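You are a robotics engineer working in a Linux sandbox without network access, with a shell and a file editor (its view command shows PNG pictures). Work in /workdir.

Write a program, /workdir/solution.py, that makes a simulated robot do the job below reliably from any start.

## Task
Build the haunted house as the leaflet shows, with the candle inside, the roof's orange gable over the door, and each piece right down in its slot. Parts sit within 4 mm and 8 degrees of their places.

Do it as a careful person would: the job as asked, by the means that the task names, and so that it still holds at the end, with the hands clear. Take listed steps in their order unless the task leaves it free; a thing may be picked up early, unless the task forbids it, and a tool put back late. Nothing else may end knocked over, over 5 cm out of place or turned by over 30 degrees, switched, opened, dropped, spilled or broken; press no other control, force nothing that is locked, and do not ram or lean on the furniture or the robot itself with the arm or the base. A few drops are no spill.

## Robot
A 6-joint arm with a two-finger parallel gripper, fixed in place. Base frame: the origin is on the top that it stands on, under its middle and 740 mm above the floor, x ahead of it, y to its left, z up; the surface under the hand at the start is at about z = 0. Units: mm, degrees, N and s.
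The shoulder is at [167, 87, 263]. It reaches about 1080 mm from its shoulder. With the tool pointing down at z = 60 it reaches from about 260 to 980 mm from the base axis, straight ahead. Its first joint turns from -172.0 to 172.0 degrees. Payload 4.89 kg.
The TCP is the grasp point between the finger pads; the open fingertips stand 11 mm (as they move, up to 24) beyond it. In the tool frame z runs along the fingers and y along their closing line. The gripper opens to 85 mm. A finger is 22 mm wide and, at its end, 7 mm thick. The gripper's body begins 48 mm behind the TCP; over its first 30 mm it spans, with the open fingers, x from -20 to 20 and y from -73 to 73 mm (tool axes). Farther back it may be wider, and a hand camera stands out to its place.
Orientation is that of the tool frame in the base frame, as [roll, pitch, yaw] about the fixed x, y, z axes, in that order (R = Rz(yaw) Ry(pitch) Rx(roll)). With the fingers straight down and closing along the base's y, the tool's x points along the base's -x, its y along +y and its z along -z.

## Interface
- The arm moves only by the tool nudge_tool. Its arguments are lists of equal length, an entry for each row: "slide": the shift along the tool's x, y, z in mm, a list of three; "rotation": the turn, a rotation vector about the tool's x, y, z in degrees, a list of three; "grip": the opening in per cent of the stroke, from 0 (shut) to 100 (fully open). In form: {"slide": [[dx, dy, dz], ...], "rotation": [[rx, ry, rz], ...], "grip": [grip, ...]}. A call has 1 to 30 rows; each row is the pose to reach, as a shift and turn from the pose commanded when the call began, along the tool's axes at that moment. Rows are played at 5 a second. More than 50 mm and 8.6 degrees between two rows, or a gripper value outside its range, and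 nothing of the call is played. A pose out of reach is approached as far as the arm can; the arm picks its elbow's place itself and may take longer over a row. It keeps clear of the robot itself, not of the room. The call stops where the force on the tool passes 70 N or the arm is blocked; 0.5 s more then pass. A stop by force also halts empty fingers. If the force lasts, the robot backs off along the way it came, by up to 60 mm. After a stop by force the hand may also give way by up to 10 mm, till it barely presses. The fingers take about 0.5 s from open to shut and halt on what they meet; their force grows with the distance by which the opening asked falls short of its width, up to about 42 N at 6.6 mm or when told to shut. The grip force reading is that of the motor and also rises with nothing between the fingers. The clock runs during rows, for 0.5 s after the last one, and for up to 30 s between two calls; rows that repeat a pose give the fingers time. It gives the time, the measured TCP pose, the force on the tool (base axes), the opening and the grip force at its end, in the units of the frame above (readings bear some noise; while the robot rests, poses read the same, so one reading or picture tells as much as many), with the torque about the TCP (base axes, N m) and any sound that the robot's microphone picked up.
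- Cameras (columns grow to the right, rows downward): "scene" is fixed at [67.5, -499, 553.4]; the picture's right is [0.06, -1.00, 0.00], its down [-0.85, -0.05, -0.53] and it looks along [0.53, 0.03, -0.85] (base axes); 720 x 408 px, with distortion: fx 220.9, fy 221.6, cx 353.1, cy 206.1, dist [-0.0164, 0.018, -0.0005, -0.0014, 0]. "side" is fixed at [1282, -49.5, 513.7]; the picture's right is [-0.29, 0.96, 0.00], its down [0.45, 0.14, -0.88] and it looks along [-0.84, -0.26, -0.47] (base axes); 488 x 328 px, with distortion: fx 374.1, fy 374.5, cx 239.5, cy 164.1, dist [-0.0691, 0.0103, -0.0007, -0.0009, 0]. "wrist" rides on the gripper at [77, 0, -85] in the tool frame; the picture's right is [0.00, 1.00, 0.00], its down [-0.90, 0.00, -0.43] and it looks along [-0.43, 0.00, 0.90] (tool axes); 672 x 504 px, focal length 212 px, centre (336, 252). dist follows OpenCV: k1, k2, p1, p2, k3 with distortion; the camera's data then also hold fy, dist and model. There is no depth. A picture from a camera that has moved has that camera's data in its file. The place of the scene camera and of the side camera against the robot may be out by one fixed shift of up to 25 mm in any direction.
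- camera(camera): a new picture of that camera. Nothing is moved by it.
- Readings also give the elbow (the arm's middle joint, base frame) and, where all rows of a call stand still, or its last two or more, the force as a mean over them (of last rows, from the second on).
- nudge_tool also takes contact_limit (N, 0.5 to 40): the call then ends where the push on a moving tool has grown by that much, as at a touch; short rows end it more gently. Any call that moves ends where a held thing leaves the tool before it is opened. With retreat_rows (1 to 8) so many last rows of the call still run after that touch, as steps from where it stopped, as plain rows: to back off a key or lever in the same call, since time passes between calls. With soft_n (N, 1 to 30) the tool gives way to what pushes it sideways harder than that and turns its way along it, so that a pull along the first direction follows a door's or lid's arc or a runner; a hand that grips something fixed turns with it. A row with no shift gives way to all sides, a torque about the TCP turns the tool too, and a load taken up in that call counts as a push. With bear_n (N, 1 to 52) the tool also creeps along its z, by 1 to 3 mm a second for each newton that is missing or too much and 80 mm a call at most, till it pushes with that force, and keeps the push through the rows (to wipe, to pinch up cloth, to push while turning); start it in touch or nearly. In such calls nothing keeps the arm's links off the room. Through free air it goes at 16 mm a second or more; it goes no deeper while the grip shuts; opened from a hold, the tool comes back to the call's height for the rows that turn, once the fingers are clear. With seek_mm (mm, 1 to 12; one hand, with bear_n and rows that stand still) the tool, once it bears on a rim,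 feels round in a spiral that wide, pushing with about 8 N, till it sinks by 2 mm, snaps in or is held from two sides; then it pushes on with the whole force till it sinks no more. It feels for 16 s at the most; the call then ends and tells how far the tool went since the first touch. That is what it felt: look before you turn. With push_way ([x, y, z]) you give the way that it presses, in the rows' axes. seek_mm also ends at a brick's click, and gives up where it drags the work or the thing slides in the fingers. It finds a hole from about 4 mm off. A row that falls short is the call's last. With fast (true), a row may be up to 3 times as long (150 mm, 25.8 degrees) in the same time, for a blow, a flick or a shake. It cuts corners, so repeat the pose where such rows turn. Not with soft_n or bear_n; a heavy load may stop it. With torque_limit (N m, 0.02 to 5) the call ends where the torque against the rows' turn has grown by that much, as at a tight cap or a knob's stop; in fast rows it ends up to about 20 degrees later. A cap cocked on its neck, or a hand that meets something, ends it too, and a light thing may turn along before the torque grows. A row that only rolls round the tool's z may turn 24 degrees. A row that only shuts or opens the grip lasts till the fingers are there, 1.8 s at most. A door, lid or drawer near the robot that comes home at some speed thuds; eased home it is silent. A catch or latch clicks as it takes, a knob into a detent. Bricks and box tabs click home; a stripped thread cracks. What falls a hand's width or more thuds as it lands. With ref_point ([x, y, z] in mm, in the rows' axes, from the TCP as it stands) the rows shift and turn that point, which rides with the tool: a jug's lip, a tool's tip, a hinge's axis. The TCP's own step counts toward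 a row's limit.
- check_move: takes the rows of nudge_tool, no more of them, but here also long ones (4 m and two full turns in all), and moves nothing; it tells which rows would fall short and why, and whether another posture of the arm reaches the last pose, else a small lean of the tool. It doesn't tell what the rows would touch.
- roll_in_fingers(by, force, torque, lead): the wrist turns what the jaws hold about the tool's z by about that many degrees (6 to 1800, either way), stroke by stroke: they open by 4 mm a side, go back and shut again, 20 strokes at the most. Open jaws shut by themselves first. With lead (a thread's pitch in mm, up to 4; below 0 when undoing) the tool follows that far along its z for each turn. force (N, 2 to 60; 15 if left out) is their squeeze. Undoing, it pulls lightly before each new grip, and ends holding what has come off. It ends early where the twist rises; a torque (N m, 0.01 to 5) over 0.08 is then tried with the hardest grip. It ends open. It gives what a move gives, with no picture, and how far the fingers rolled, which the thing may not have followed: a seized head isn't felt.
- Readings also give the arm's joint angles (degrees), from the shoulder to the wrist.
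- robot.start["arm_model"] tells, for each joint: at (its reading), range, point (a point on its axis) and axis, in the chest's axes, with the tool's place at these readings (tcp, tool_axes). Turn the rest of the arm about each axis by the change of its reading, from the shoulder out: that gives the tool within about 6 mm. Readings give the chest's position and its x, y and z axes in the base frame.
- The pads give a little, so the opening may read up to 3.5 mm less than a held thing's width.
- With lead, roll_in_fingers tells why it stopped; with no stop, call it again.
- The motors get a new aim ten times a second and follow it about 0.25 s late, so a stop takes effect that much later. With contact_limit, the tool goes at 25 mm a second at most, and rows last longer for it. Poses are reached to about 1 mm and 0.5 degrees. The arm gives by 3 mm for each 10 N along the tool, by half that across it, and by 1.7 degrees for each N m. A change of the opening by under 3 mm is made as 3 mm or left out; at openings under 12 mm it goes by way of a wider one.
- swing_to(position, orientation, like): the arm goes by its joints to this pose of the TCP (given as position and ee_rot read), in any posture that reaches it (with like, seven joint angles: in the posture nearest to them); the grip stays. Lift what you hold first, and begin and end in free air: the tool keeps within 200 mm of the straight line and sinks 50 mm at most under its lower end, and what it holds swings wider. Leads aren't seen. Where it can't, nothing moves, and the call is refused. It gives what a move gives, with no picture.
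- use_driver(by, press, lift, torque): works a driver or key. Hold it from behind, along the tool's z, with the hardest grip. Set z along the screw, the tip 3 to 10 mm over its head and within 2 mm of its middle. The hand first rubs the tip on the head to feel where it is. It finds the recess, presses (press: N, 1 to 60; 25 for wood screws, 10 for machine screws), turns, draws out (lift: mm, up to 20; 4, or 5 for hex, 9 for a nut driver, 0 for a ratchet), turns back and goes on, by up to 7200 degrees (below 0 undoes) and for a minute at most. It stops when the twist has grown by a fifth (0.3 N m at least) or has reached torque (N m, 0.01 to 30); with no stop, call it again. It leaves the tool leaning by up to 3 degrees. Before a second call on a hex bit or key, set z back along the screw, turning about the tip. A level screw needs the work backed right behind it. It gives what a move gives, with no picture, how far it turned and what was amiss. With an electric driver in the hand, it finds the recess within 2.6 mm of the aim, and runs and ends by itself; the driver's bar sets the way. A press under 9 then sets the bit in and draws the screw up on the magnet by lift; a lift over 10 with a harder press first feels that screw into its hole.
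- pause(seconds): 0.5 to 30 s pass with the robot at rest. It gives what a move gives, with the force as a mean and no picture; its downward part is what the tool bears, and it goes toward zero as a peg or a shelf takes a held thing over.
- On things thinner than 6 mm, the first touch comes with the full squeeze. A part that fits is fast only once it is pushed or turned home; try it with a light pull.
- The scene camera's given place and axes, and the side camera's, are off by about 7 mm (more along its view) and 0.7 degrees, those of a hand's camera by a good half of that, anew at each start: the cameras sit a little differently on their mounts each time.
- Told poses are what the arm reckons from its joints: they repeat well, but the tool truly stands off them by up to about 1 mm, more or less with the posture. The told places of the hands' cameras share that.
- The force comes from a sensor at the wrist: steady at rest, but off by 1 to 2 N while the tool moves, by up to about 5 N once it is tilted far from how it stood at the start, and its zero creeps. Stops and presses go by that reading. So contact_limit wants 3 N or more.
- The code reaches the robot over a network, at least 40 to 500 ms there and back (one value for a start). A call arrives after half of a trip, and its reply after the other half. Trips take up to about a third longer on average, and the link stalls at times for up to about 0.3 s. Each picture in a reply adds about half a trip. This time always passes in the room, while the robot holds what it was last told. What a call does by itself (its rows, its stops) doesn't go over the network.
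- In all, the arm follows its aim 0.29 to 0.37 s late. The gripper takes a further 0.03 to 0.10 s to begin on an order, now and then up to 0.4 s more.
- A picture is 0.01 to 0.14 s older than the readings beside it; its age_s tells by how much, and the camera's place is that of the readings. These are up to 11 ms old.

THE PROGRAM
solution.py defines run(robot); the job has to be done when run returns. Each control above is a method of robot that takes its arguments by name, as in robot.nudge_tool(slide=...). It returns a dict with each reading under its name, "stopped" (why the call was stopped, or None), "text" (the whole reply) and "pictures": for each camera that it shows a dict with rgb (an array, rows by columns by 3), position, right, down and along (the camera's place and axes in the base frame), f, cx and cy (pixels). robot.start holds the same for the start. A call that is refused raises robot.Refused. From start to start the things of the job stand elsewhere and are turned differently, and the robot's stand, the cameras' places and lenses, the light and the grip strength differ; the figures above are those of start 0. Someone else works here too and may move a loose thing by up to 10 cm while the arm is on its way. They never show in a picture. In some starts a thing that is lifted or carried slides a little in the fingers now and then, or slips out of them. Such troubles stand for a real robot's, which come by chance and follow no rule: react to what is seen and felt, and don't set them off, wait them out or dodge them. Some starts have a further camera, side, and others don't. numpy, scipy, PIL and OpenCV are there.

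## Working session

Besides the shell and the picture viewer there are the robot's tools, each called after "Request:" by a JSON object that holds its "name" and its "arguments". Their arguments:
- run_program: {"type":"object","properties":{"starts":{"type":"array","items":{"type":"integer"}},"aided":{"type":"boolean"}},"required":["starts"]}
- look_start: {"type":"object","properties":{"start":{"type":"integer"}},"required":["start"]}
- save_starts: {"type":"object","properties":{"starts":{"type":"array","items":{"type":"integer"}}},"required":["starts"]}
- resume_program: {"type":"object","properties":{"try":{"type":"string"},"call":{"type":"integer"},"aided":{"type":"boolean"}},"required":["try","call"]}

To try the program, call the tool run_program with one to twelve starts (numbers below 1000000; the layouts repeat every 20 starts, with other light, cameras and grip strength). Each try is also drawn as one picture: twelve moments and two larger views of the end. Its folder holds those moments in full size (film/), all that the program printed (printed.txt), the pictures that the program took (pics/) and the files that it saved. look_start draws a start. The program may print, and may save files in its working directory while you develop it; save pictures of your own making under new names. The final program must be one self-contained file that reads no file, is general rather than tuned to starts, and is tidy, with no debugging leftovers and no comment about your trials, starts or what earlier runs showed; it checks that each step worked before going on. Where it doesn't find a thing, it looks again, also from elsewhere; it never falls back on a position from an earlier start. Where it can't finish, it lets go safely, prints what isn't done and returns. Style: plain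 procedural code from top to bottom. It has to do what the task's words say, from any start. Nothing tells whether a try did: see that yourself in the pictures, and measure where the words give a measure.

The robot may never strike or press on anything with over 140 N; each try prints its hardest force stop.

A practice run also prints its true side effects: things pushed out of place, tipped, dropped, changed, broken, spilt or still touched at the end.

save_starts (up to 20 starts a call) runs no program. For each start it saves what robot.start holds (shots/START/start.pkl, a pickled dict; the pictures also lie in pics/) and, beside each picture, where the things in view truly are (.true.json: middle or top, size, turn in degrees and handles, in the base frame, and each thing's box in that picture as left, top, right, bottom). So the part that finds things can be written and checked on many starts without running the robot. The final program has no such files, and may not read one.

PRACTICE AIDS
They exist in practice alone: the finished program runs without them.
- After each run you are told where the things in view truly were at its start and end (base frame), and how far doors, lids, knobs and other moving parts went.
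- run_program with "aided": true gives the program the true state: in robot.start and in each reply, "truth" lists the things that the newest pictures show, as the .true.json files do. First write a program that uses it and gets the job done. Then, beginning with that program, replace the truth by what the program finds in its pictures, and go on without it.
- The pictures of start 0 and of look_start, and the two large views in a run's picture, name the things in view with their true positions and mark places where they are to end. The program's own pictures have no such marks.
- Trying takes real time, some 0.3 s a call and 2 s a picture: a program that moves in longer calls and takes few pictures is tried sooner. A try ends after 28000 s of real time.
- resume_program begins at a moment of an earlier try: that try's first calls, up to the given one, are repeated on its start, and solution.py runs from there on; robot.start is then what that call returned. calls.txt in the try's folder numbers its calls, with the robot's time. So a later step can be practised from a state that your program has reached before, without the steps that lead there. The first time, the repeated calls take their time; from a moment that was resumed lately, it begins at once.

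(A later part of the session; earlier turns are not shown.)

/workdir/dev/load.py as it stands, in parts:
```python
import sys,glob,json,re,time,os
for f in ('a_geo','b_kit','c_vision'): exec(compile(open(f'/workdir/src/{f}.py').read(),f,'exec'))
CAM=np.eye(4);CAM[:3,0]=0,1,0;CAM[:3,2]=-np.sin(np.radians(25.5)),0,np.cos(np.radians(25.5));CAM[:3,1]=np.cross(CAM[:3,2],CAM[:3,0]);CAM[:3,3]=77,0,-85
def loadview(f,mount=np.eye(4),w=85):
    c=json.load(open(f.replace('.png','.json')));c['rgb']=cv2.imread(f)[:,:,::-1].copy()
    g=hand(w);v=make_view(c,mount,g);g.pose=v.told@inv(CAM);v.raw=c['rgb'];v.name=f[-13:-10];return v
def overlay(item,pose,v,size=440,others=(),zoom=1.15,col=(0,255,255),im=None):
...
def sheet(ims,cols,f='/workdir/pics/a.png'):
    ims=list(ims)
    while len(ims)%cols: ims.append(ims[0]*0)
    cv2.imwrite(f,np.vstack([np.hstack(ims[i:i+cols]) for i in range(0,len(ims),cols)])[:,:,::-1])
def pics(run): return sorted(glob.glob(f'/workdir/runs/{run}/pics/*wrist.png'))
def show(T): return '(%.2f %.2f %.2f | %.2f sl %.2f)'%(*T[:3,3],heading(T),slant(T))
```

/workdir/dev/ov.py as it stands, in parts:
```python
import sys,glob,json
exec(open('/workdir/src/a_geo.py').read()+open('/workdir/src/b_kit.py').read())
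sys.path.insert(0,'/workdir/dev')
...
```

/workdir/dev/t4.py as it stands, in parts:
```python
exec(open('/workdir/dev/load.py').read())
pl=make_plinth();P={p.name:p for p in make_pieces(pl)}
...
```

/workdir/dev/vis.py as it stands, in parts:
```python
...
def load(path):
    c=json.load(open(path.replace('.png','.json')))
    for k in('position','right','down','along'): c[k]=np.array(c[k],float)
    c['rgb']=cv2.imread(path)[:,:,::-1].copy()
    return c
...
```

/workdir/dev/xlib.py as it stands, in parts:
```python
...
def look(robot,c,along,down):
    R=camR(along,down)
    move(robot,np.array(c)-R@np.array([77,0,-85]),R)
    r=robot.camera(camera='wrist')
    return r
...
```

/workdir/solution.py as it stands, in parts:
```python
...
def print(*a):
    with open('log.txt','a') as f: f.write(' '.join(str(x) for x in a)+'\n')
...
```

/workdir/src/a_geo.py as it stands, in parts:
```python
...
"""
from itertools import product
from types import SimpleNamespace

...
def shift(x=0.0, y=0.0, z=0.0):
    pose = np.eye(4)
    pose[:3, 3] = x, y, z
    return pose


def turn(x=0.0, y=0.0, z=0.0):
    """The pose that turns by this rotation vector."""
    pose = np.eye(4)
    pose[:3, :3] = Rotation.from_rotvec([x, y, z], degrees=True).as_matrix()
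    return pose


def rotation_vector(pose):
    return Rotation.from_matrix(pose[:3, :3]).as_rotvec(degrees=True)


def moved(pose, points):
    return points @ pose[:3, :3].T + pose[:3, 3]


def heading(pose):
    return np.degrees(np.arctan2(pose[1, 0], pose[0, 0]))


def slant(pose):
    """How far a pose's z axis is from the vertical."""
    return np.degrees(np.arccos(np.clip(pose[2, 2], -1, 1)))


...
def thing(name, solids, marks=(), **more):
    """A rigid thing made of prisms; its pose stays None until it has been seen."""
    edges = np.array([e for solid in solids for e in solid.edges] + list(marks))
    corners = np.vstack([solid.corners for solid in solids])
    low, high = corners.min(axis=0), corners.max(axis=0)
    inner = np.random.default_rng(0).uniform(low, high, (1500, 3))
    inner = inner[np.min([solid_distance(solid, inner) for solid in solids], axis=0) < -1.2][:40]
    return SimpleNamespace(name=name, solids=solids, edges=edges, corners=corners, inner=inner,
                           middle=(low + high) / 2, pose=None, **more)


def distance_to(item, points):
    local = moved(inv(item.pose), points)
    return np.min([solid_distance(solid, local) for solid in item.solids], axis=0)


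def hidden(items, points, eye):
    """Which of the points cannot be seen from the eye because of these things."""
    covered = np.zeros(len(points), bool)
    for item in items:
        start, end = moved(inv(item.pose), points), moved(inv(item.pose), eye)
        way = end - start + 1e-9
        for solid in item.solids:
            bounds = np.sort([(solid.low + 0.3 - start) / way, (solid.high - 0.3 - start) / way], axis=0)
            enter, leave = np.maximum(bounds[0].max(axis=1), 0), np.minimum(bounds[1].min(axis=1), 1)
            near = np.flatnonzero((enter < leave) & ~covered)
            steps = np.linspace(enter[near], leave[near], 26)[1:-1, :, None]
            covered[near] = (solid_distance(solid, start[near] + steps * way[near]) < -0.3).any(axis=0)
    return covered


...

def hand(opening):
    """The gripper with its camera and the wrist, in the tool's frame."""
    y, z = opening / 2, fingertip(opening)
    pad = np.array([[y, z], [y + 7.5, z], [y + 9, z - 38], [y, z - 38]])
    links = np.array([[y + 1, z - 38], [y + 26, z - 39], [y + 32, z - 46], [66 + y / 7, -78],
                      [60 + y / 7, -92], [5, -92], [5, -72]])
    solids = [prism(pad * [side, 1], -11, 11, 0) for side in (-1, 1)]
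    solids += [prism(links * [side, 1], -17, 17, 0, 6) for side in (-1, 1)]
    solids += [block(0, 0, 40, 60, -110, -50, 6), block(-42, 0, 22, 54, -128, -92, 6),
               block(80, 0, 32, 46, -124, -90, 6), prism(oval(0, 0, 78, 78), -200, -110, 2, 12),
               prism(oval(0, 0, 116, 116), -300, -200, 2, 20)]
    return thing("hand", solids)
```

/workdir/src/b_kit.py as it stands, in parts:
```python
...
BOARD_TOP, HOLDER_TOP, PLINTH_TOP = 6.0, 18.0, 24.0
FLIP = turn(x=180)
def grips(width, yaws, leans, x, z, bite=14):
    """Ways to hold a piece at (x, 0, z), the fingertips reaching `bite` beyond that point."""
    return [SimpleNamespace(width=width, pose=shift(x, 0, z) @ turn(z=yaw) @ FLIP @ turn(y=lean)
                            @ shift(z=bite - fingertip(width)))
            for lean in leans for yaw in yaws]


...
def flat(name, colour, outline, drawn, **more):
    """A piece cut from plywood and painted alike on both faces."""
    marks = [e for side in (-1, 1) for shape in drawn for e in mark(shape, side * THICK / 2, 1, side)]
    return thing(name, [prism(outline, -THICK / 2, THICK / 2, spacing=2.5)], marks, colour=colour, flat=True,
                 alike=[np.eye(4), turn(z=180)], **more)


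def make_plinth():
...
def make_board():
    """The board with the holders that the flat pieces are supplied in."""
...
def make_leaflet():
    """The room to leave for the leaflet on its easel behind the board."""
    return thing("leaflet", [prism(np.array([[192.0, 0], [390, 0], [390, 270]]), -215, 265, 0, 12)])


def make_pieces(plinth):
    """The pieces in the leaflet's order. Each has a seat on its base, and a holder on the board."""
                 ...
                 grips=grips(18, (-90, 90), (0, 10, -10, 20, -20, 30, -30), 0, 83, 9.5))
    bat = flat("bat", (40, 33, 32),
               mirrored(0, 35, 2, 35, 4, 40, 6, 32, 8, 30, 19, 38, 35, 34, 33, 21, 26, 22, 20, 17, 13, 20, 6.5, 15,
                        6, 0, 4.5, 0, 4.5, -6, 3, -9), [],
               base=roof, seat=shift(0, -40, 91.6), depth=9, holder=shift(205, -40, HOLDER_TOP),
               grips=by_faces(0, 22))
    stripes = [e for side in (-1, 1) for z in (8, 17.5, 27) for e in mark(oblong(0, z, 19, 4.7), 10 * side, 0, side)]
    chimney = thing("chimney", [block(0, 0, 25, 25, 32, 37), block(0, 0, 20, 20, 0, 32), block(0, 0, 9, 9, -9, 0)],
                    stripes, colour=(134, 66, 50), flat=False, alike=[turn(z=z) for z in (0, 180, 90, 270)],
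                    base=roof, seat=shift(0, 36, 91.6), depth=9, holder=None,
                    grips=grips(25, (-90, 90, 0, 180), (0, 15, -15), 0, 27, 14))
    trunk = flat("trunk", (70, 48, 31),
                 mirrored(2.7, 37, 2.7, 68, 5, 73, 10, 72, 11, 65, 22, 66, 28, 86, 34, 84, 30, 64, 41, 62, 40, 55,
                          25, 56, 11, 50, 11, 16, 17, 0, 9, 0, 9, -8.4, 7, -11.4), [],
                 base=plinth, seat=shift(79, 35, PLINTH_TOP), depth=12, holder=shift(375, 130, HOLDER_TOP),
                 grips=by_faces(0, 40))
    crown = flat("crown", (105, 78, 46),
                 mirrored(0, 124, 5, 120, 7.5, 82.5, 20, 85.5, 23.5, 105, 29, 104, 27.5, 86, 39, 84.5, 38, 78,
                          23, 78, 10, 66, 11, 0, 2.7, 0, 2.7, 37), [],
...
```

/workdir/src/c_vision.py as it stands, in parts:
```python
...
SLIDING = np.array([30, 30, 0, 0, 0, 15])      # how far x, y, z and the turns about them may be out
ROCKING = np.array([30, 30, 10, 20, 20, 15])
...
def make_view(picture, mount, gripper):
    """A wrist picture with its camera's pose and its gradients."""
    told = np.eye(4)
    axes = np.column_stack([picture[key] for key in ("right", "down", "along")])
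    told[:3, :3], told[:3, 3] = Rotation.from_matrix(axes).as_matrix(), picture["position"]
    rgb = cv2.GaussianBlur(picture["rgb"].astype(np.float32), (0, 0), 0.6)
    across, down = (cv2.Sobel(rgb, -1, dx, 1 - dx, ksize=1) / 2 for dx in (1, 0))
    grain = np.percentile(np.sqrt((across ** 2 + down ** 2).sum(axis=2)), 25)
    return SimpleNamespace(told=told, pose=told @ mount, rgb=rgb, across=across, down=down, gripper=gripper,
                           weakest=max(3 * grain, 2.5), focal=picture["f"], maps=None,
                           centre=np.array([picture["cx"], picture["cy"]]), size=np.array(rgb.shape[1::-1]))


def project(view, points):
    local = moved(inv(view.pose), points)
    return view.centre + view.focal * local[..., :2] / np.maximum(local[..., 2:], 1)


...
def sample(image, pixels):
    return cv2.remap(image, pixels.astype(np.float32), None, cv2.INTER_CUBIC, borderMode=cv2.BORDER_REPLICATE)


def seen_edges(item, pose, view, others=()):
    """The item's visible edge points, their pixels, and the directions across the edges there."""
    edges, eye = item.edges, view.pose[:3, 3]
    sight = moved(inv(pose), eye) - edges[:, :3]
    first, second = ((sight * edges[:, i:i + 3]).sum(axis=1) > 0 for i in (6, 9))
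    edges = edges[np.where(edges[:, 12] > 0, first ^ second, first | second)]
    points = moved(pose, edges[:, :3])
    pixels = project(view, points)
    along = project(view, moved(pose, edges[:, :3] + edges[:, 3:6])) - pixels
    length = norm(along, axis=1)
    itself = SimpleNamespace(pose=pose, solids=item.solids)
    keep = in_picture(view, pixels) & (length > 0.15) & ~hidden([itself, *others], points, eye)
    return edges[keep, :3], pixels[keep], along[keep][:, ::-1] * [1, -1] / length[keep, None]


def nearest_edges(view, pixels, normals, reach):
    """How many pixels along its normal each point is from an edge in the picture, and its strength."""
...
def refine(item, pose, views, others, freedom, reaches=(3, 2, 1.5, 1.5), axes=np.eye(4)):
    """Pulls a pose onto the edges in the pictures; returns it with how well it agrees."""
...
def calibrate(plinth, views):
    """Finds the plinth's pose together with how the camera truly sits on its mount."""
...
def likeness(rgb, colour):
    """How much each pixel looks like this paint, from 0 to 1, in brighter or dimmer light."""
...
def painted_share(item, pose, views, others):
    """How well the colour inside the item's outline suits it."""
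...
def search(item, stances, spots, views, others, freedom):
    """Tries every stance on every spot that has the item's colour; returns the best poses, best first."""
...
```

```bash
cd /workdir && python - <<'E'
s=open('src/a_geo.py').read()
s=s.replace("from itertools import product\n","from functools import lru_cache\nfrom itertools import product\n")
s=s.replace('''    return SimpleNamespace(name=name, solids=solids, edges=edges, corners=corners, inner=inner,
                           middle=(low + high) / 2, pose=None, **more)
''','''    return SimpleNamespace(name=name, solids=solids, edges=edges, corners=corners, inner=inner, pose=None,
                           surface=np.vstack([edges[:, :3], corners]), middle=(low + high) / 2, **more)


def placed(item, pose):
    """A copy of a thing at another pose."""
    return SimpleNamespace(**{**vars(item), "pose": pose})
''')
s=s.replace('''def hidden(items''','''def clearance(mover, items, enough=30.0):
    """The least gap between a thing and the others or the table, up to `enough`."""
    own = moved(mover.pose, mover.surface)
    least = min(enough, own[:, 2].min())
    for item in items:
        theirs = moved(item.pose, item.surface)
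        for body, bounds, points in ((item, theirs, own), (mover, own, theirs)):
            near = ((points > bounds.min(axis=0) - enough) & (points < bounds.max(axis=0) + enough)).all(axis=1)
            if near.any():
                least = min(least, distance_to(body, points[near]).min())
    return least


def hidden(items''')
s=s.replace("def hand(opening):","@lru_cache(maxsize=None)\ndef hand(opening):")
s=s.replace('''def slant(pose):''','''def apart(item, pose, other):
    """How far the item's middle moves, and how far it turns, from one pose to the other."""
    return norm(moved(pose, item.middle) - moved(other, item.middle)), norm(rotation_vector(inv(pose) @ other))


def slant(pose):''')
open('src/a_geo.py','w').write(s)
s=open('src/b_kit.py').read()
import re
s=re.sub(r" depth=\d+,","",s)
s=s.replace("alike=[turn(z=z) for z in (0, 180, 90, 270)]","alike=[np.eye(4), turn(z=180)]")
s=s.replace("grips=grips(25, (-90, 90, 0, 180), (0, 15, -15), 0, 27, 14))","grips=grips(25, (-90, 90, 0, 180), (0, 15, -15), 0, 27)\n                    + grips(25, (-90, 90, 0, 180), (45, -45), 0, 33, 1))")
open('src/b_kit.py','w').write(s)
s=open('src/c_vision.py').read()
s=s.replace("    itself = SimpleNamespace(pose=pose, solids=item.solids)\n","").replace("hidden([itself, *others]","hidden([placed(item, pose), *others]")
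open('src/c_vision.py','w').write(s)
E
cat > src/d_motion.py <<'E'


# ---------------------------------------------------------------- moving

class Setback(Exception):
    """A step did not work; it may be tried again after a new look."""


def tool_pose(reply):
    pose = shift(*reply["position"])
    pose[:3, :3] = Rotation.from_euler("xyz", reply["ee_rot"], degrees=True).as_matrix()
    return pose


def camera_pose(picture):
    pose = shift(*picture["position"])
    axes = np.column_stack([picture[key] for key in ("right", "down", "along")])
    pose[:3, :3] = Rotation.from_matrix(axes).as_matrix()
    return pose


def arm_angles(cell, pose):
    """The angles of the first and the last joint with the tool at this pose."""
    points, axes = (np.array(cell.robot.start["arm_model"][key]) for key in ("point", "axis"))
    offset = (points[6] - points[0]) @ axes[1]
    wrist = moved(pose, np.array([0, 0, -norm(points[5] - cell.robot.start["arm_model"]["tcp"]
                                              - (points[5] - points[6]) @ axes[5] * axes[5])])) - points[0]
    first = np.arctan2(wrist[1], wrist[0]) - np.arcsin(min(1, offset / norm(wrist[:2])))
    shoulder = np.array([-np.sin(first), np.cos(first), 0])
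    return np.degrees([first, np.arctan2(shoulder @ pose[:3, 0], shoulder @ pose[:3, 1])])


def unwound(cell, pose):
    """A pose as position, lean and yaw, the yaw counted on so that the last joint stays in its range."""
    axis = np.cross([0, 0, -1], pose[:3, 2])
    lean = axis / max(norm(axis), 1e-9) * (180 - slant(pose))
    yaw = heading(turn(*-lean) @ pose)
    first, last = arm_angles(cell, pose)
    return np.array([*pose[:3, 3], *lean, yaw + 360 * round((180 + first - last - yaw) / 360)])


def path(cell, stops, step=45.0, swing=8.0, start=None):
    """Poses that lead through the stops in short steps."""
    poses, here = [], unwound(cell, cell.tool if start is None else start)
    for stop in stops:
        way = unwound(cell, stop) - here
        count = int(max(1, np.ceil(norm(way[:3]) / step), np.ceil((norm(way[3:6]) + abs(way[6])) / swing)))
        for point in here + np.outer(np.arange(1, count + 1) / count, way):
            poses.append(shift(*point[:3]) @ turn(*point[3:6]) @ turn(z=point[6]) @ FLIP)
        here = here + way
    return poses


def as_rows(cell, poses):
    steps = [inv(cell.tool) @ pose for pose in poses]
    return dict(slide=[step[:3, 3].tolist() for step in steps],
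                rotation=[rotation_vector(step).tolist() for step in steps],
                grip=[cell.opening / 85 * 100] * len(steps))


def reachable(cell, stops):
    """Asks the robot whether the arm can go through these poses."""
    poses = next(rows for size in (1, 2, 4) if len(rows := path(cell, stops, 120 * size, 35 * size)) <= 30)
    try:
        return "would fall short" not in cell.robot.check_move(**as_rows(cell, poses))
    except cell.robot.Refused:
        return False


def play(cell, poses, touch=None):
    """Moves through the poses; with `touch` only until the tool pushes that hard. Tells if it got there."""
    options = {} if touch is None else {"contact_limit": touch}
    for first in range(0, len(poses), 30):
        rows = poses[first:first + 30]
        reply = cell.robot.nudge_tool(**as_rows(cell, rows), **options)
        cell.measured, cell.width = tool_pose(reply), reply["gripper_width"]
        cell.reply = reply  #dev
        miss = inv(rows[-1]) @ cell.measured
        # The arm rests a little off its aim, so the aim is only drawn part of the way to the reading.
        share = 0.4 if norm(miss[:3, 3]) < 1.2 and not reply["stopped"] else 1.0
        cell.tool = rows[-1] @ shift(*share * miss[:3, 3]) @ turn(*share * rotation_vector(miss))
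        if reply["stopped"] and touch is None: log("   stopped", brief(reply), reply["stopped"])  #dev
        if "heard" in reply["text"]: log("   SOUND", [l for l in reply["text"].split("\n") if "heard" in l])  #dev
        if cell.held is not None and cell.width < 2:
            piece, cell.held = cell.held, None
            piece.pose, piece.lost_at, piece.on = None, moved(cell.measured @ cell.hold, piece.middle), None
            raise Setback(f"the {piece.name} slipped out of the fingers")
        if reply["stopped"] or norm(miss[:3, 3]) > 5:
            return False
    return True


def go(cell, stops, step=45.0):
    poses = path(cell, stops, step)
    if not play(cell, poses + poses[-1:]):
        raise Setback("the arm was stopped on its way")


def set_fingers(cell, opening):
    cell.opening = min(opening, 85)
    play(cell, [cell.tool])


def at_height(pose, height):
    return shift(z=height - pose[2, 3]) @ pose


def surroundings(cell, *left_out):
    return [item for item in cell.things
            if item.pose is not None and all(item is not other for other in (*left_out, cell.held))]


def room(cell, pose, opening, enough=30.0):
    """The gap that the hand, with what it holds, would have at this pose."""
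    movers = [placed(hand(round(opening)), pose)]
    if cell.held is not None:
        movers.append(placed(cell.held, pose @ cell.hold))
    return min(clearance(mover, surroundings(cell), enough) for mover in movers)


def route(cell, goal, opening):
    """The lowest way up, across and down to the goal that clears everything; None if there is none."""
    lowest = max(cell.tool[2, 3], goal[2, 3])
    for height in np.arange(lowest, max(lowest, 340) + 1, 15):
        stops = [at_height(cell.tool, height), at_height(goal, height), goal]
        across = path(cell, stops[1:2], 35, 15, stops[0])
        if all(room(cell, pose, opening, 22) >= 22 for pose in stops[:1] + across[::-1]):
            return stops if reachable(cell, stops) else None
    return None


def travel(cell, goal, opening=None):
    """Goes to the goal, by way of the middle of the table if the direct way is barred."""
    opening = cell.width if opening is None else min(opening, 85)
    stops = route(cell, goal, max(opening, cell.width))
    if stops is None:
        detour = route(cell, cell.rest, cell.width)
        if detour is not None:
            go(cell, detour)
            stops = route(cell, goal, max(opening, cell.width))
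    if stops is None:
        raise Setback("there is no clear way for the arm")
    if cell.held is None and abs(opening - cell.opening) > 1:
        go(cell, stops[:1])
        cell.opening = opening
    go(cell, stops)
E
cat > src/e_find.py <<'E'


# ---------------------------------------------------------------- finding things

def take_view(cell):
    picture = cell.robot.camera(camera="wrist")
    cell.truth = picture.get("truth", [])  #dev
    logview(cell, picture)  #dev
    picture = picture["pictures"]["wrist"]
    gripper = placed(hand(round(cell.width)), camera_pose(picture) @ inv(cell.camera))
    return make_view(picture, cell.mount, gripper)


def viewpoint(cell, target, azimuth, slope, distance):
    """The tool pose from which the camera looks down at the target, past the fingers."""
    aim = shift(*target) @ turn(z=azimuth) @ turn(y=slope) @ shift(z=distance)
    return aim @ FLIP @ turn(y=18) @ shift(*-cell.camera[:3, 3])


def look_from(cell, candidates, count):
    """Takes pictures from the first few candidates that are free, within reach and well apart."""
    views, used = [], []
    for azimuth, pose in candidates:
        if len(views) == count:
            break
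        if any(abs((azimuth - other + 180) % 360 - 180) < 55 for other in used):
            continue
        if abs(arm_angles(cell, pose)[1]) > 160 or room(cell, pose, 85) < 30:
            continue
        if not reachable(cell, [at_height(pose, max(pose[2, 3], cell.tool[2, 3])), pose]):
            continue
        travel(cell, pose, 85)
        views.append(take_view(cell))
        used.append(azimuth)
    if not views:
        raise Setback("there is no place to look from")
    return views


def look_over(cell, target, count=2, distance=330):
    """Pictures of a stretch of the table."""
    front = heading(cell.plinth.pose) - 90
    return look_from(cell, [(front + side, viewpoint(cell, target, front + side, 25, distance + extra))
                            for extra in (0, 70) for side in (0, 75, -75, 135, -135, 180)], count)


def look_at(cell, item, pose, count=2):
    """Close pictures of a thing, from the sides that show most of it."""
    target, rated = moved(pose, item.middle), []
    blank = SimpleNamespace(focal=1.0, centre=np.full(2, 100.0), size=np.full(2, 200))
    for side, slope, distance in product(range(0, 360, 30), (40, 22), (235, 310)):
        azimuth = heading(cell.board.pose) + side
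        tool = viewpoint(cell, target, azimuth, slope, distance)
        blank.pose, blank.focal = tool @ cell.camera, 40.0
        seen = len(seen_edges(item, pose, blank, surroundings(cell, item))[0])
        facing = abs((blank.pose[:3, 3] - target) @ pose[:3, 1]) / distance
        effort = abs(unwound(cell, tool)[6] - unwound(cell, cell.tool)[6])
        rated.append((seen * (0.5 + facing) / distance / (1 + effort / 400), azimuth, tool))
    rated.sort(key=lambda entry: -entry[0])
    return look_from(cell, [entry[1:] for entry in rated], count)


def spots_around(cell, centre, reach, step=3.0):
    """A grid of points round a centre, each on whatever lies there: table, board or plinth."""
    line = np.arange(-reach, reach + 1, step)
    spots = np.array([[centre[0] + x, centre[1] + y, 0.0] for x, y in product(line, line)])
    for item, top in ((cell.board, BOARD_TOP), (cell.plinth, PLINTH_TOP)):
        if item.pose is not None:
            spots[distance_to(item, spots + [0, 0, top - 1]) < 0, 2] = top
    return spots


def stances(piece):
    """The ways in which a loose piece may rest on a level surface, about the origin."""
    lying = [np.eye(4)]
    step = 4 if piece.name == "roof" else 12
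    if piece.flat:
        lying, step = [turn(x=90)], 6
    elif piece.name == "chimney":
        lying += [turn(y=87), turn(x=87)]
    elif piece.name == "candle":
        lying += [turn(y=90)]
    result = []
    for rest in lying:
        x, y, _ = moved(rest, piece.middle)
        rest = shift(-x, -y, -moved(rest, piece.corners)[:, 2].min()) @ rest
        result += [turn(z=z) @ rest for z in range(0, 360, step)]
    return result


def find_plinth(cell):
    """Finds the plinth from above, and on it measures how the camera sits on the hand."""
    plinth = cell.plinth
    go(cell, [at_height(cell.tool, max(cell.tool[2, 3], 340))])
    for x, y in ((540, -130), (520, 200), (420, -400), (720, -100), (350, 400)):
        pose = shift(x, y, 340) @ turn(z=180) @ FLIP @ turn(y=10)
        if not reachable(cell, [pose]):
            continue
        travel(cell, pose, 85)
        found = search(plinth, [turn(z=z) for z in range(0, 360, 3)], spots_around(cell, (x, y), 560, 4),
                       [take_view(cell)], [], SLIDING)
        log("plinth search", [round(f, 2) for f, _ in found[:3]])  #dev
        if not found or found[0][0] < 0.4:
            continue
        plinth.pose = cell.board.pose = cell.leaflet.pose = found[0][1]
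        follow(cell)
        cell.rest = plinth.pose @ shift(0, -30, 300) @ turn(z=-90) @ FLIP
        views = look_over(cell, moved(plinth.pose, plinth.middle), 4, 285)
        cell.mount, fit = calibrate(plinth, views)
        log("calib", len(views), cell.mount[:3, 3].round(1), rotation_vector(cell.mount).round(2), round(fit, 2), versus(cell, plinth))  #dev
        if fit > 0.6 and len(views) >= 3:
            return views
        for item in cell.things:
            item.pose = None
        cell.mount = np.eye(4)
    raise Setback("the plinth was not found")


def find_board(cell, views):
    """Measures the board by its rim and its holders; the plinth stands in its middle."""
    board = cell.board
    board.pose = cell.plinth.pose
    for target in ((-290, -60, 20), (250, 40, 20)):
        views = views + look_over(cell, moved(board.pose, np.array(target)))
    board.pose, fit = refine(board, board.pose, views, surroundings(cell, board), SLIDING, (10, 6, 3, 2, 1.5))
    log("board", round(fit, 2), show(inv(cell.plinth.pose) @ board.pose))  #dev
    if fit < 0.4:
        raise Setback("the board was not found")
    cell.leaflet.pose = board.pose
    follow(cell)
    return views


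def follow(cell):
    """Pieces that sit in a holder or a seat go where its bearer has been seen to go."""
    for piece in cell.pieces:
        if piece.on is not None and piece.on[0].pose is not None:
            piece.pose = piece.on[0].pose @ piece.on[1]


def update(cell, item, views):
    """Measures a bearer anew where the pictures show enough of it; tells whether they do."""
    others = surroundings(cell, item) + ([placed(cell.held, cell.measured @ cell.hold)] if cell.held else [])
    if sum(len(seen_edges(item, item.pose, view, [view.gripper, *others])[0]) for view in views) < 80:
        return True
    pose, fit = max((refine(item, item.pose, views, others, SLIDING, reaches)
                     for reaches in ((2, 1.5, 1.5), (9, 5, 3, 2, 1.5))), key=lambda result: result[1])
    log("   update", item.name, round(fit, 2), show(inv(item.pose) @ pose), versus(cell, placed(item, pose)))  #dev
    if fit > 0.5:
        item.pose = pose
        follow(cell)
    return fit > 0.5


def gable_to_front(roof, pose, views):
    """The roof's pose, turned round if need be so that its front is the orange end."""
    evidence = 0.0
    for view, side in product(views, (-1, 1)):
        points = moved(pose, np.array([[x, 58.0 * side, z] for x in (-6, 0, 6) for z in (56, 61)]))
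        sight = view.pose[:3, 3] - points[0]
        if side * sight @ pose[:3, 1] > 0.2 * norm(sight):
            orange = likeness(sample(view.rgb, project(view, points)[None]), (140, 68, 30)).mean()
            evidence += -side * (orange - 0.2)
    log("   gable evidence", round(evidence, 2))  #dev
    if abs(evidence) < 0.12:
        raise Setback("the roof's gable could not be seen")
    return pose if evidence > 0 else pose @ turn(z=180)


def confirm(cell, piece, pose):
    """Looks closely at where a piece should be; keeps its pose and returns True if it is there."""
    piece.pose = pose
    views = look_at(cell, piece, pose)
    if piece.on is not None and piece.on[0] is not cell.board:
        update(cell, piece.on[0], views)
    others = surroundings(cell, piece)
    pose, fit = refine(piece, piece.pose, views, others, ROCKING)
    if fit < 0.55:
        nearby = spots_around(cell, moved(pose, piece.middle), 21)
        found = search(piece, stances(piece), nearby, views, others, ROCKING) if piece.on is None else []
        if found and found[0][0] > fit:
            pose, fit = refine(piece, found[0][1], views, others, ROCKING)
    paint = painted_share(piece, pose, views, others)
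    log("  confirm", piece.name, "fit %.2f paint %.2f" % (fit, paint), show(inv(piece.pose) @ pose), versus(cell, placed(piece, pose)))  #dev
    if fit < 0.45 or paint < 0.2:
        piece.pose, piece.on, piece.lost_at = None, None, moved(pose, piece.middle)
        return False
    if piece.name == "roof":
        pose = gable_to_front(piece, pose, views)
    if piece.on is not None:
        distance, angle = min(apart(piece, pose, piece.pose @ twin) for twin in piece.alike) \
            if piece.name != "candle" else (apart(piece, pose, piece.pose)[0], slant(pose))
        if distance < 2.8 and angle < 6:
            if piece.on[0] is cell.board:
                piece.pose = refine(piece, piece.pose, views, others, np.array([3, 3, 0, 0, 0, 0]))[0]
            return True
    piece.pose, piece.on = pose, None
    return True


def find(cell, piece):
    """Makes sure where a piece is: where it was, else near there, else anywhere on the table."""
    if piece.pose is not None and confirm(cell, piece, piece.pose):
        return
    places = [moved(cell.board.pose, np.array([x, y, 20.0])) for x, y in ((-290, -90), (250, 40), (0, -60), (-290, 90))]
    for place in ([] if piece.lost_at is None else [piece.lost_at * [1, 1, 0]]) + places:
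        views = look_over(cell, place)
        found = search(piece, stances(piece), spots_around(cell, place, 240), views, surroundings(cell), ROCKING)
        log("  search", piece.name, [round(f, 2) for f, _ in found[:4]])  #dev
        for fit, pose in found[:2]:
            if fit > 0.3 and confirm(cell, piece, pose):
                return
    raise Setback(f"the {piece.name} was not found")


def survey(cell, views):
    """A first guess at the loose pieces, so that the hand keeps clear of them."""
    spots = spots_around(cell, cell.board.pose[:2, 3], 560)
    for piece in cell.pieces:
        if piece.holder is None:
            found = search(piece, stances(piece), spots, views[-4:], surroundings(cell), ROCKING)
            log("survey", piece.name, [round(f, 2) for f, _ in found[:4]], versus(cell, placed(piece, found[0][1])) if found else "")  #dev
            if found and found[0][0] > 0.3:
                piece.pose = found[0][1]
E
cat > src/f_build.py <<'E'


# ---------------------------------------------------------------- handling the pieces

def grip_room(cell, piece, pose, grip, spread):
    """The least gap round the hand as it comes down on a piece at this pose, and shuts."""
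    tool, others = pose @ grip.pose, surroundings(cell, piece)
    least = clearance(placed(hand(round(grip.width)), tool), others, 8)
    for rise in (0, 10, 25, 45, 70, 100):
        if least > 0:
            open_hand = placed(hand(round(min(grip.width + spread, 85))), shift(z=rise) @ tool)
            least = min(least, clearance(open_hand, others, 8), clearance(open_hand, [placed(piece, pose)], 8) + 2)
    return least


def awkwardness(cell, tool):
    """A cost for leaning the hand, for a sloping jaw line and for winding the wrist."""
    return 180 - slant(tool) + 60 * abs(tool[2, 1]) + 0.15 * abs(arm_angles(cell, tool)[1])


def choose_grip(cell, piece, bearer, seat):
    """A grip that is clear and within reach both where the piece is and in the seat; None if none is."""
    options = []
    for (i, grip), (j, twin) in product(enumerate(piece.grips), enumerate(piece.alike)):
        ends = piece.pose @ grip.pose, bearer.pose @ seat @ twin @ grip.pose
        if all(slant(tool) > 110 and abs(arm_angles(cell, tool)[1]) < 165 for tool in ends):
            options.append((sum(awkwardness(cell, tool) for tool in ends) + 200 * j * piece.flat, i, j, ends))
    options.sort(key=lambda option: option[0])
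    rooms, tried = {}, set()
    for wanted, (_, i, j, ends) in product((6, 3.5, 1.5), options):
        grip = piece.grips[i]
        if i not in rooms:
            rooms[i] = grip_room(cell, piece, piece.pose, grip, 18)
        if rooms[i] >= wanted and (i, j) not in rooms:
            rooms[i, j] = grip_room(cell, piece, bearer.pose @ seat @ piece.alike[j], grip, 14)
        if rooms[i] < wanted or rooms[i, j] < wanted or (i, j) in tried:
            continue
        tried.add((i, j))
        stops = []
        for tool in ends:
            above = at_height(tool, max(250, tool[2, 3] + 50))
            stops += [above, shift(z=-5) @ tool, above]
        if reachable(cell, stops[:-1]):
            log("  grip", piece.name, i, j, "room %.1f %.1f" % (rooms[i], rooms[i, j]), "lean %.0f %.0f" % (180 - slant(ends[0]), 180 - slant(ends[1])), "tried", len(tried))  #dev
            return grip, seat @ piece.alike[j]
    log("  no grip", piece.name, len(options), {k: round(v, 1) for k, v in rooms.items() if v > 0}, tried)  #dev
    return None


def pick_up(cell, piece, grip):
    top = moved(piece.pose, piece.corners)[:, 2].max()
    travel(cell, at_height(piece.pose @ grip.pose, top + 55), grip.width + 18)
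    if piece.on is None:
        pose, fit = refine(piece, piece.pose, [take_view(cell)], surroundings(cell, piece), np.array([3, 3, 0, 0, 0, 0]))
        log("  hover", piece.name, round(fit, 2), show(inv(piece.pose) @ pose))  #dev
        if fit < 0.35 or apart(piece, pose, piece.pose)[0] > 3:
            raise Setback(f"the {piece.name} is no longer where it was")
    if not play(cell, path(cell, [piece.pose @ grip.pose], 5), touch=6):
        raise Setback(f"the fingers met something over the {piece.name}")
    set_fingers(cell, 0)
    log("  shut", brief(cell.reply), "off", show(inv(piece.pose @ grip.pose) @ cell.measured))  #dev
    if abs(cell.width - grip.width) > 2.5:
        raise Setback(f"the fingers did not get the {piece.name}")
    slip = inv(cell.measured) @ piece.pose @ grip.pose
    cell.held, cell.hold = piece, shift(slip[0, 3], 0, slip[2, 3]) @ turn(y=rotation_vector(slip)[1]) @ inv(grip.pose)
    piece.on = None
    go(cell, [shift(z=16) @ cell.tool], 5)
    take_view(cell); log("  lifted", inhand(cell))  #dev


def put_down(cell, piece, bearer, seat):
    """Lowers the held piece into a seat by feel, and lets go once it is right down."""
    rise = next(z for z in range(25, 400, 5)
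                if clearance(placed(piece, shift(z=z) @ bearer.pose @ seat), surroundings(cell), 12) >= 12)
    travel(cell, shift(z=rise) @ bearer.pose @ seat @ inv(cell.hold))
    view = take_view(cell)
    log("  over seat", inhand(cell))  #dev
    cheat(cell)  #dev
    if not update(cell, bearer, [view]):
        log("  bearer not confirmed")  #dev
    for x, y in ((0, 0), (1.5, 0), (-1.5, 0), (0, 1.5), (0, -1.5), (3, 0), (-3, 0)):
        tool = bearer.pose @ seat @ shift(x, y) @ inv(cell.hold)
        go(cell, [shift(z=rise - 6) @ tool], 10)
        play(cell, path(cell, [shift(z=-5) @ tool], 3), touch=5)
        gap = cell.measured[2, 3] - tool[2, 3]
        log("  gap %.1f" % gap, (x, y), show(inv(tool) @ cell.measured), brief(cell.reply))  #dev
        if gap < 2:
            break
        go(cell, [shift(z=rise) @ tool], 10)
    else:
        raise Setback(f"the {piece.name} would not go down into its place")
    cell.held, piece.on = None, (bearer, seat)
    follow(cell)
    set_fingers(cell, cell.width + 14)
    go(cell, [shift(z=40) @ cell.tool], 15)


def spare_seats(cell, piece):
    """Empty holders in which a piece can stand while the hand takes a better hold of it."""
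    trunk = next(other for other in cell.pieces if other.name == "trunk")
    seats = [] if piece.holder is None else [piece.holder]
    if piece.name in ("ghost", "bat"):
        seats.append(trunk.holder)
    taken = [moved(other.pose, other.middle) for other in cell.pieces if other.on is not None]
    return [seat for seat in seats if all(norm((point - (cell.board.pose @ seat)[:3, 3])[:2]) > 30 for point in taken)]


def recover(cell):
    """After a setback: sets down what is still held, opens the fingers and lifts the hand."""
    if cell.held is not None:
        raise RuntimeError("still holding")
    set_fingers(cell, max(cell.width + 14, cell.opening))
    play(cell, path(cell, [shift(z=60) @ cell.tool], 15))


def fit_piece(cell, piece):
    """Brings one piece into its seat and sees it there; returns whether that came about."""
    for _ in range(8):
        try:
            find(cell, piece)
            if piece.on is not None and piece.on[0] is piece.base:
                return True
            for bearer, seat in [(piece.base, piece.seat)] + [(cell.board, s) for s in spare_seats(cell, piece)]:
                choice = choose_grip(cell, piece, bearer, seat)
                if choice is not None:
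                    pick_up(cell, piece, choice[0])
                    put_down(cell, piece, bearer, choice[1])
                    break
            else:
                print(f"No grip reaches the {piece.name}.")
                return False
        except Setback as setback:
            print(f"Setback: {setback}.")
            log("SETBACK", setback)  #dev
            recover(cell)
            if "slipped" in str(setback): dropped(cell, piece); return False  #dev
    return False


def run(robot):
    plinth = make_plinth()
    tool = tool_pose(robot.start)
    cell = SimpleNamespace(robot=robot, tool=tool, measured=tool, opening=85, width=85, held=None, hold=None,
                           camera=inv(tool) @ camera_pose(robot.start["pictures"]["wrist"]), mount=np.eye(4), rest=tool,
                           plinth=plinth, board=make_board(), leaflet=make_leaflet(), pieces=make_pieces(plinth))
    cell.things = [cell.board, cell.leaflet, plinth, *cell.pieces]
    for piece in cell.pieces:
        piece.on, piece.lost_at = None if piece.holder is None else (cell.board, piece.holder), None
    survey(cell, find_board(cell, find_plinth(cell)))
    for piece in cell.pieces:
        log(piece.name.upper())  #dev
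        if not fit_piece(cell, piece):
            print(f"Not done: the {piece.name}.")
            return
    travel(cell, cell.rest)
    take_view(cell); final(cell)  #dev
    print("The house is built.")
E
cat > src/z_dev.py <<'E'


def log(*a):
    with open('log.txt', 'a') as f: f.write(' '.join(str(x) for x in a) + '\n')
def brief(r): return 'F=%s w=%.1f g=%.0f%s' % (r['wrist_force'], r['gripper_width'], r['grip_force'], ' STOP' if r['stopped'] else '')
def show(T): return '(%.1f %.1f %.1f | %.1f %.1f %.1f)' % (*T[:3, 3], *rotation_vector(T))
NAMES = {'plinth': 'house plinth', 'board': 'house board', 'candle': 'flameless candle', 'roof': 'house roof', 'bat': 'wooden bat', 'trunk': 'tree trunk', 'crown': 'tree crown', 'ghost': 'wooden ghost',
         'left wall': 'side wall', 'right wall': 'side wall', 'left fence': 'picket fence', 'right fence': 'picket fence'}
def centre_of(item, pose): return moved(pose, np.array([0, 0, 26.0]) if item.name == 'candle' else item.middle)
def true_of(cell, item, pose):
    T = [t for t in cell.truth if t['name'] == NAMES.get(item.name, item.name)]
    return min(T, key=lambda t: norm(np.array(t['centre']) - centre_of(item, pose))) if T else None
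def versus(cell, item):
    t = true_of(cell, item, item.pose)
    if t is None: return 'no truth'
    return 'err %s yaw %.1f tilt %.0f/%s' % ((centre_of(item, item.pose) - t['centre']).round(1), (heading(item.pose) - t['yaw'] + 180) % 360 - 180, slant(item.pose), t['tilt'])
def inhand(cell):
    p = cell.measured @ cell.hold; t = true_of(cell, cell.held, p)
    if t is None: return 'no truth'
    d = cell.measured[:3, :3].T @ (np.array(t['centre']) - centre_of(cell.held, p))
    return '%s d=%s tilt %.0f/%s w=%.1f' % ('SLID' if norm(d) > 2 or abs(t['tilt'] - slant(p)) > 2.5 else 'ok', d.round(1), slant(p), t['tilt'], cell.width)
def cheat(cell):
    p = cell.measured @ cell.hold; t = true_of(cell, cell.held, p)
    if t is not None:
        d = cell.measured[:3, :3].T @ (np.array(t['centre']) - centre_of(cell.held, p))
        if 2 < norm(d) < 40: cell.hold = shift(d[0], 0, d[2]) @ cell.hold; log('  CHEAT')
def logview(cell, reply):
    import json
    cell.count = getattr(cell, 'count', 0) + 1
    with open('views.jsonl', 'a') as f:
        f.write(json.dumps(dict(n=cell.count, width=cell.width, mount=cell.mount.tolist(), tool=cell.measured.tolist(), held=cell.held.name if cell.held else None, hold=cell.hold.tolist() if cell.held else None,
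                                poses={i.name: i.pose.tolist() for i in cell.things if i.pose is not None}, truth=cell.truth)) + '\n')
def dropped(cell, piece):
    cell.robot.pause(seconds=1)
    look_over(cell, piece.lost_at * [1, 1, 0], 3)
    t = true_of(cell, piece, shift(*piece.lost_at * [1, 1, 0]))
    log('DROPPED', piece.name, 'from K', moved(inv(cell.plinth.pose), piece.lost_at).round(), 'now', t and (moved(inv(cell.plinth.pose), np.array(t['centre'], float)).round(), t['yaw'], t['tilt']))
def final(cell):
    for p in cell.pieces: log('FINAL', p.name, versus(cell, p))
E
cat > build.py <<'E'
import sys,glob,re
dev='dev' in sys.argv
s=''.join(open(f).read() for f in sorted(glob.glob('/workdir/src/[a-y]_*.py')))
if dev: s+=open('/workdir/src/z_dev.py').read()
else: s=''.join(l for l in s.splitlines(True) if '#dev' not in l)
open('/workdir/solution.py','w').write(s);compile(s,'solution','exec');print(len(s.splitlines()),'lines')
E
python - <<'E'
s=open('/workdir/src/c_vision.py').read()
s=s.replace('''    told = np.eye(4)
    axes = np.column_stack([picture[key] for key in ("right", "down", "along")])
    told[:3, :3], told[:3, 3] = Rotation.from_matrix(axes).as_matrix(), picture["position"]
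''','''    told = camera_pose(picture)
''')
open('/workdir/src/c_vision.py','w').write(s)
s=open('/workdir/dev/load.py').read()
s=s.replace("for f in ('a_geo','b_kit','c_vision'): exec(compile(open(f'/workdir/src/{f}.py').read(),f,'exec'))","for f in sorted(glob.glob('/workdir/src/*.py')): exec(compile(open(f).read(),f,'exec'))")
s=s.replace("g=hand(w);v=make_view(c,mount,g);g.pose=v.told@inv(CAM);","v=make_view(c,mount,placed(hand(round(w)),camera_pose(c)@inv(CAM)));")
s=s[:s.index("def show(T)")]
open('/workdir/dev/load.py','w').write(s)
E
python build.py dev
```

```text
1098 lines
```

Request:
{"name": "run_program", "arguments": {"starts": [20], "aided": true}}

```text
start 20: the program crashed; ended at 50 s after 37 calls; force stops 0; side effects: none; picture: runs/013_start20/film.png
truly, at the start (base frame, mm): house plinth middle [490.0, -254.0, 15.0], turned 180.0 degrees; door wall middle [705.0, -389.0, 80.0], turned 180.0 degrees; window wall middle [850.0, -389.0, 80.0], turned -180.0 degrees; side wall middle [705.0, -304.0, 45.0], turned 180.0 degrees; side wall middle [850.0, -304.0, 45.0], turned 180.0 degrees; flameless candle middle [533.0, -99.0, 29.0], turned 120.0 degrees; house roof middle [255.0, -359.0, 52.0], turned 180.0 degrees; chimney middle [736.0, -146.0, 29.0], turned 3.0 degrees; wooden bat middle [285.0, -214.0, 33.0], turned 180.0 degrees; tree trunk middle [115.0, -384.0, 55.0], turned 180.0 degrees; tree crown middle [115.0, -294.0, 68.0], turned -180.0 degrees; picket fence middle [680.0, -224.0, 33.0], turned 180.0 degrees; picket fence middle [775.0, -224.0, 33.0], turned 180.0 degrees; gravestone middle [865.0, -224.0, 33.0], turned 180.0 degrees; wooden ghost middle [190.0, -214.0, 40.0], turned 180.0 degrees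; house board middle [490.0, -274.0, 9.0], turned 180.0 degrees
truly, at the end (base frame, mm): house plinth middle [490.0, -254.0, 15.0], turned 180.0 degrees; door wall middle [705.0, -389.0, 80.0], turned 180.0 degrees; window wall middle [850.0, -389.0, 80.0], turned -180.0 degrees; side wall middle [705.0, -304.0, 45.0], turned 180.0 degrees; side wall middle [850.0, -304.0, 45.0], turned 180.0 degrees; flameless candle middle [533.0, -99.0, 29.0], turned 120.0 degrees; house roof middle [255.0, -359.0, 52.0], turned 180.0 degrees; chimney middle [736.0, -146.0, 29.0], turned 3.0 degrees; wooden bat middle [285.0, -214.0, 33.0], turned 180.0 degrees; tree trunk middle [115.0, -384.0, 55.0], turned 180.0 degrees; tree crown middle [115.0, -294.0, 68.0], turned -180.0 degrees; picket fence middle [680.0, -224.0, 33.0], turned 180.0 degrees; picket fence middle [775.0, -224.0, 33.0], turned 180.0 degrees; gravestone middle [865.0, -224.0, 33.0], turned 180.0 degrees; wooden ghost middle [190.0, -214.0, 40.0], turned 180.0 degrees; house board middle [490.0, -274.0, 9.0], turned 180.0 degrees
Traceback (most recent call last):
  File "solution.py", line 1051, in run
    survey(cell, find_board(cell, find_plinth(cell)))
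                 ~~~~~~~~~~^^^^^^^^^^^^^^^^^^^^^^^^^
  File "solution.py", line 806, in find_board
    raise Setback("the board was not found")
<run_path>.Setback: the board was not found
```

```bash
cd /workdir && wc -l src/*.py; cat runs/013_start20/log.txt; cat >> dev/load.py <<'E'
def runviews(run):
    run=glob.glob(f'/workdir/runs/{run}*')[0].split('/')[-1]
    J=[json.loads(l) for l in open(f'/workdir/runs/{run}/views.jsonl')];fs=pics(run)[1:];out=[]
    for j,f in zip(J,fs):
        out.append(SimpleNamespace(f=f,j=j,load=lambda f=f,j=j:loadview(f,np.array(J[-1]['mount']),j['width'])))
    return out
def newcell():
    pl=make_plinth();c=SimpleNamespace(plinth=pl,board=make_board(),leaflet=make_leaflet(),pieces=make_pieces(pl),held=None)
    c.things=[c.board,c.leaflet,pl,*c.pieces];c.by={t.name:t for t in c.things};return c
def setposes(c,j):
    for t in c.things: t.pose=np.array(j['poses'][t.name]) if t.name in j['poses'] else None
    c.truth=j['truth']
E
cat > dev/t5.py <<'E'
exec(open('/workdir/dev/load.py').read())
R=runviews('013');c=newcell();setposes(c,R[-1].j);ims=[]
for r in R[1:]:
    v=r.load();im=v.raw.copy();P,uv,n=seen_edges(c.board,c.plinth.pose,v,[v.gripper]+surroundings(c,c.board));off,st=nearest_edges(v,uv,n,1.5)
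    for p,o,s in zip(uv,off,st): cv2.circle(im,tuple(p.round().astype(int)),1,(0,255,0) if s>0 and abs(o)<.8 else (255,0,0),-1)
    ims.append(im[:400])
sheet(ims[:9],3)
E
python dev/t5.py
```

```text
  192 src/a_geo.py
  118 src/b_kit.py
  222 src/c_vision.py
  146 src/d_motion.py
  224 src/e_find.py
  157 src/f_build.py
   39 src/z_dev.py
 1098 total
plinth search [np.float64(0.6), np.float64(0.6), np.float64(0.59)]
calib 3 [12.9 -2.4 -2.8] [-0.1  -4.44  6.7 ] 0.85 err [-1.1  0.   0. ] yaw -8.1 tilt 0/0
board 0.25 (0.2 0.1 0.0 | 0.0 0.0 0.0)
```

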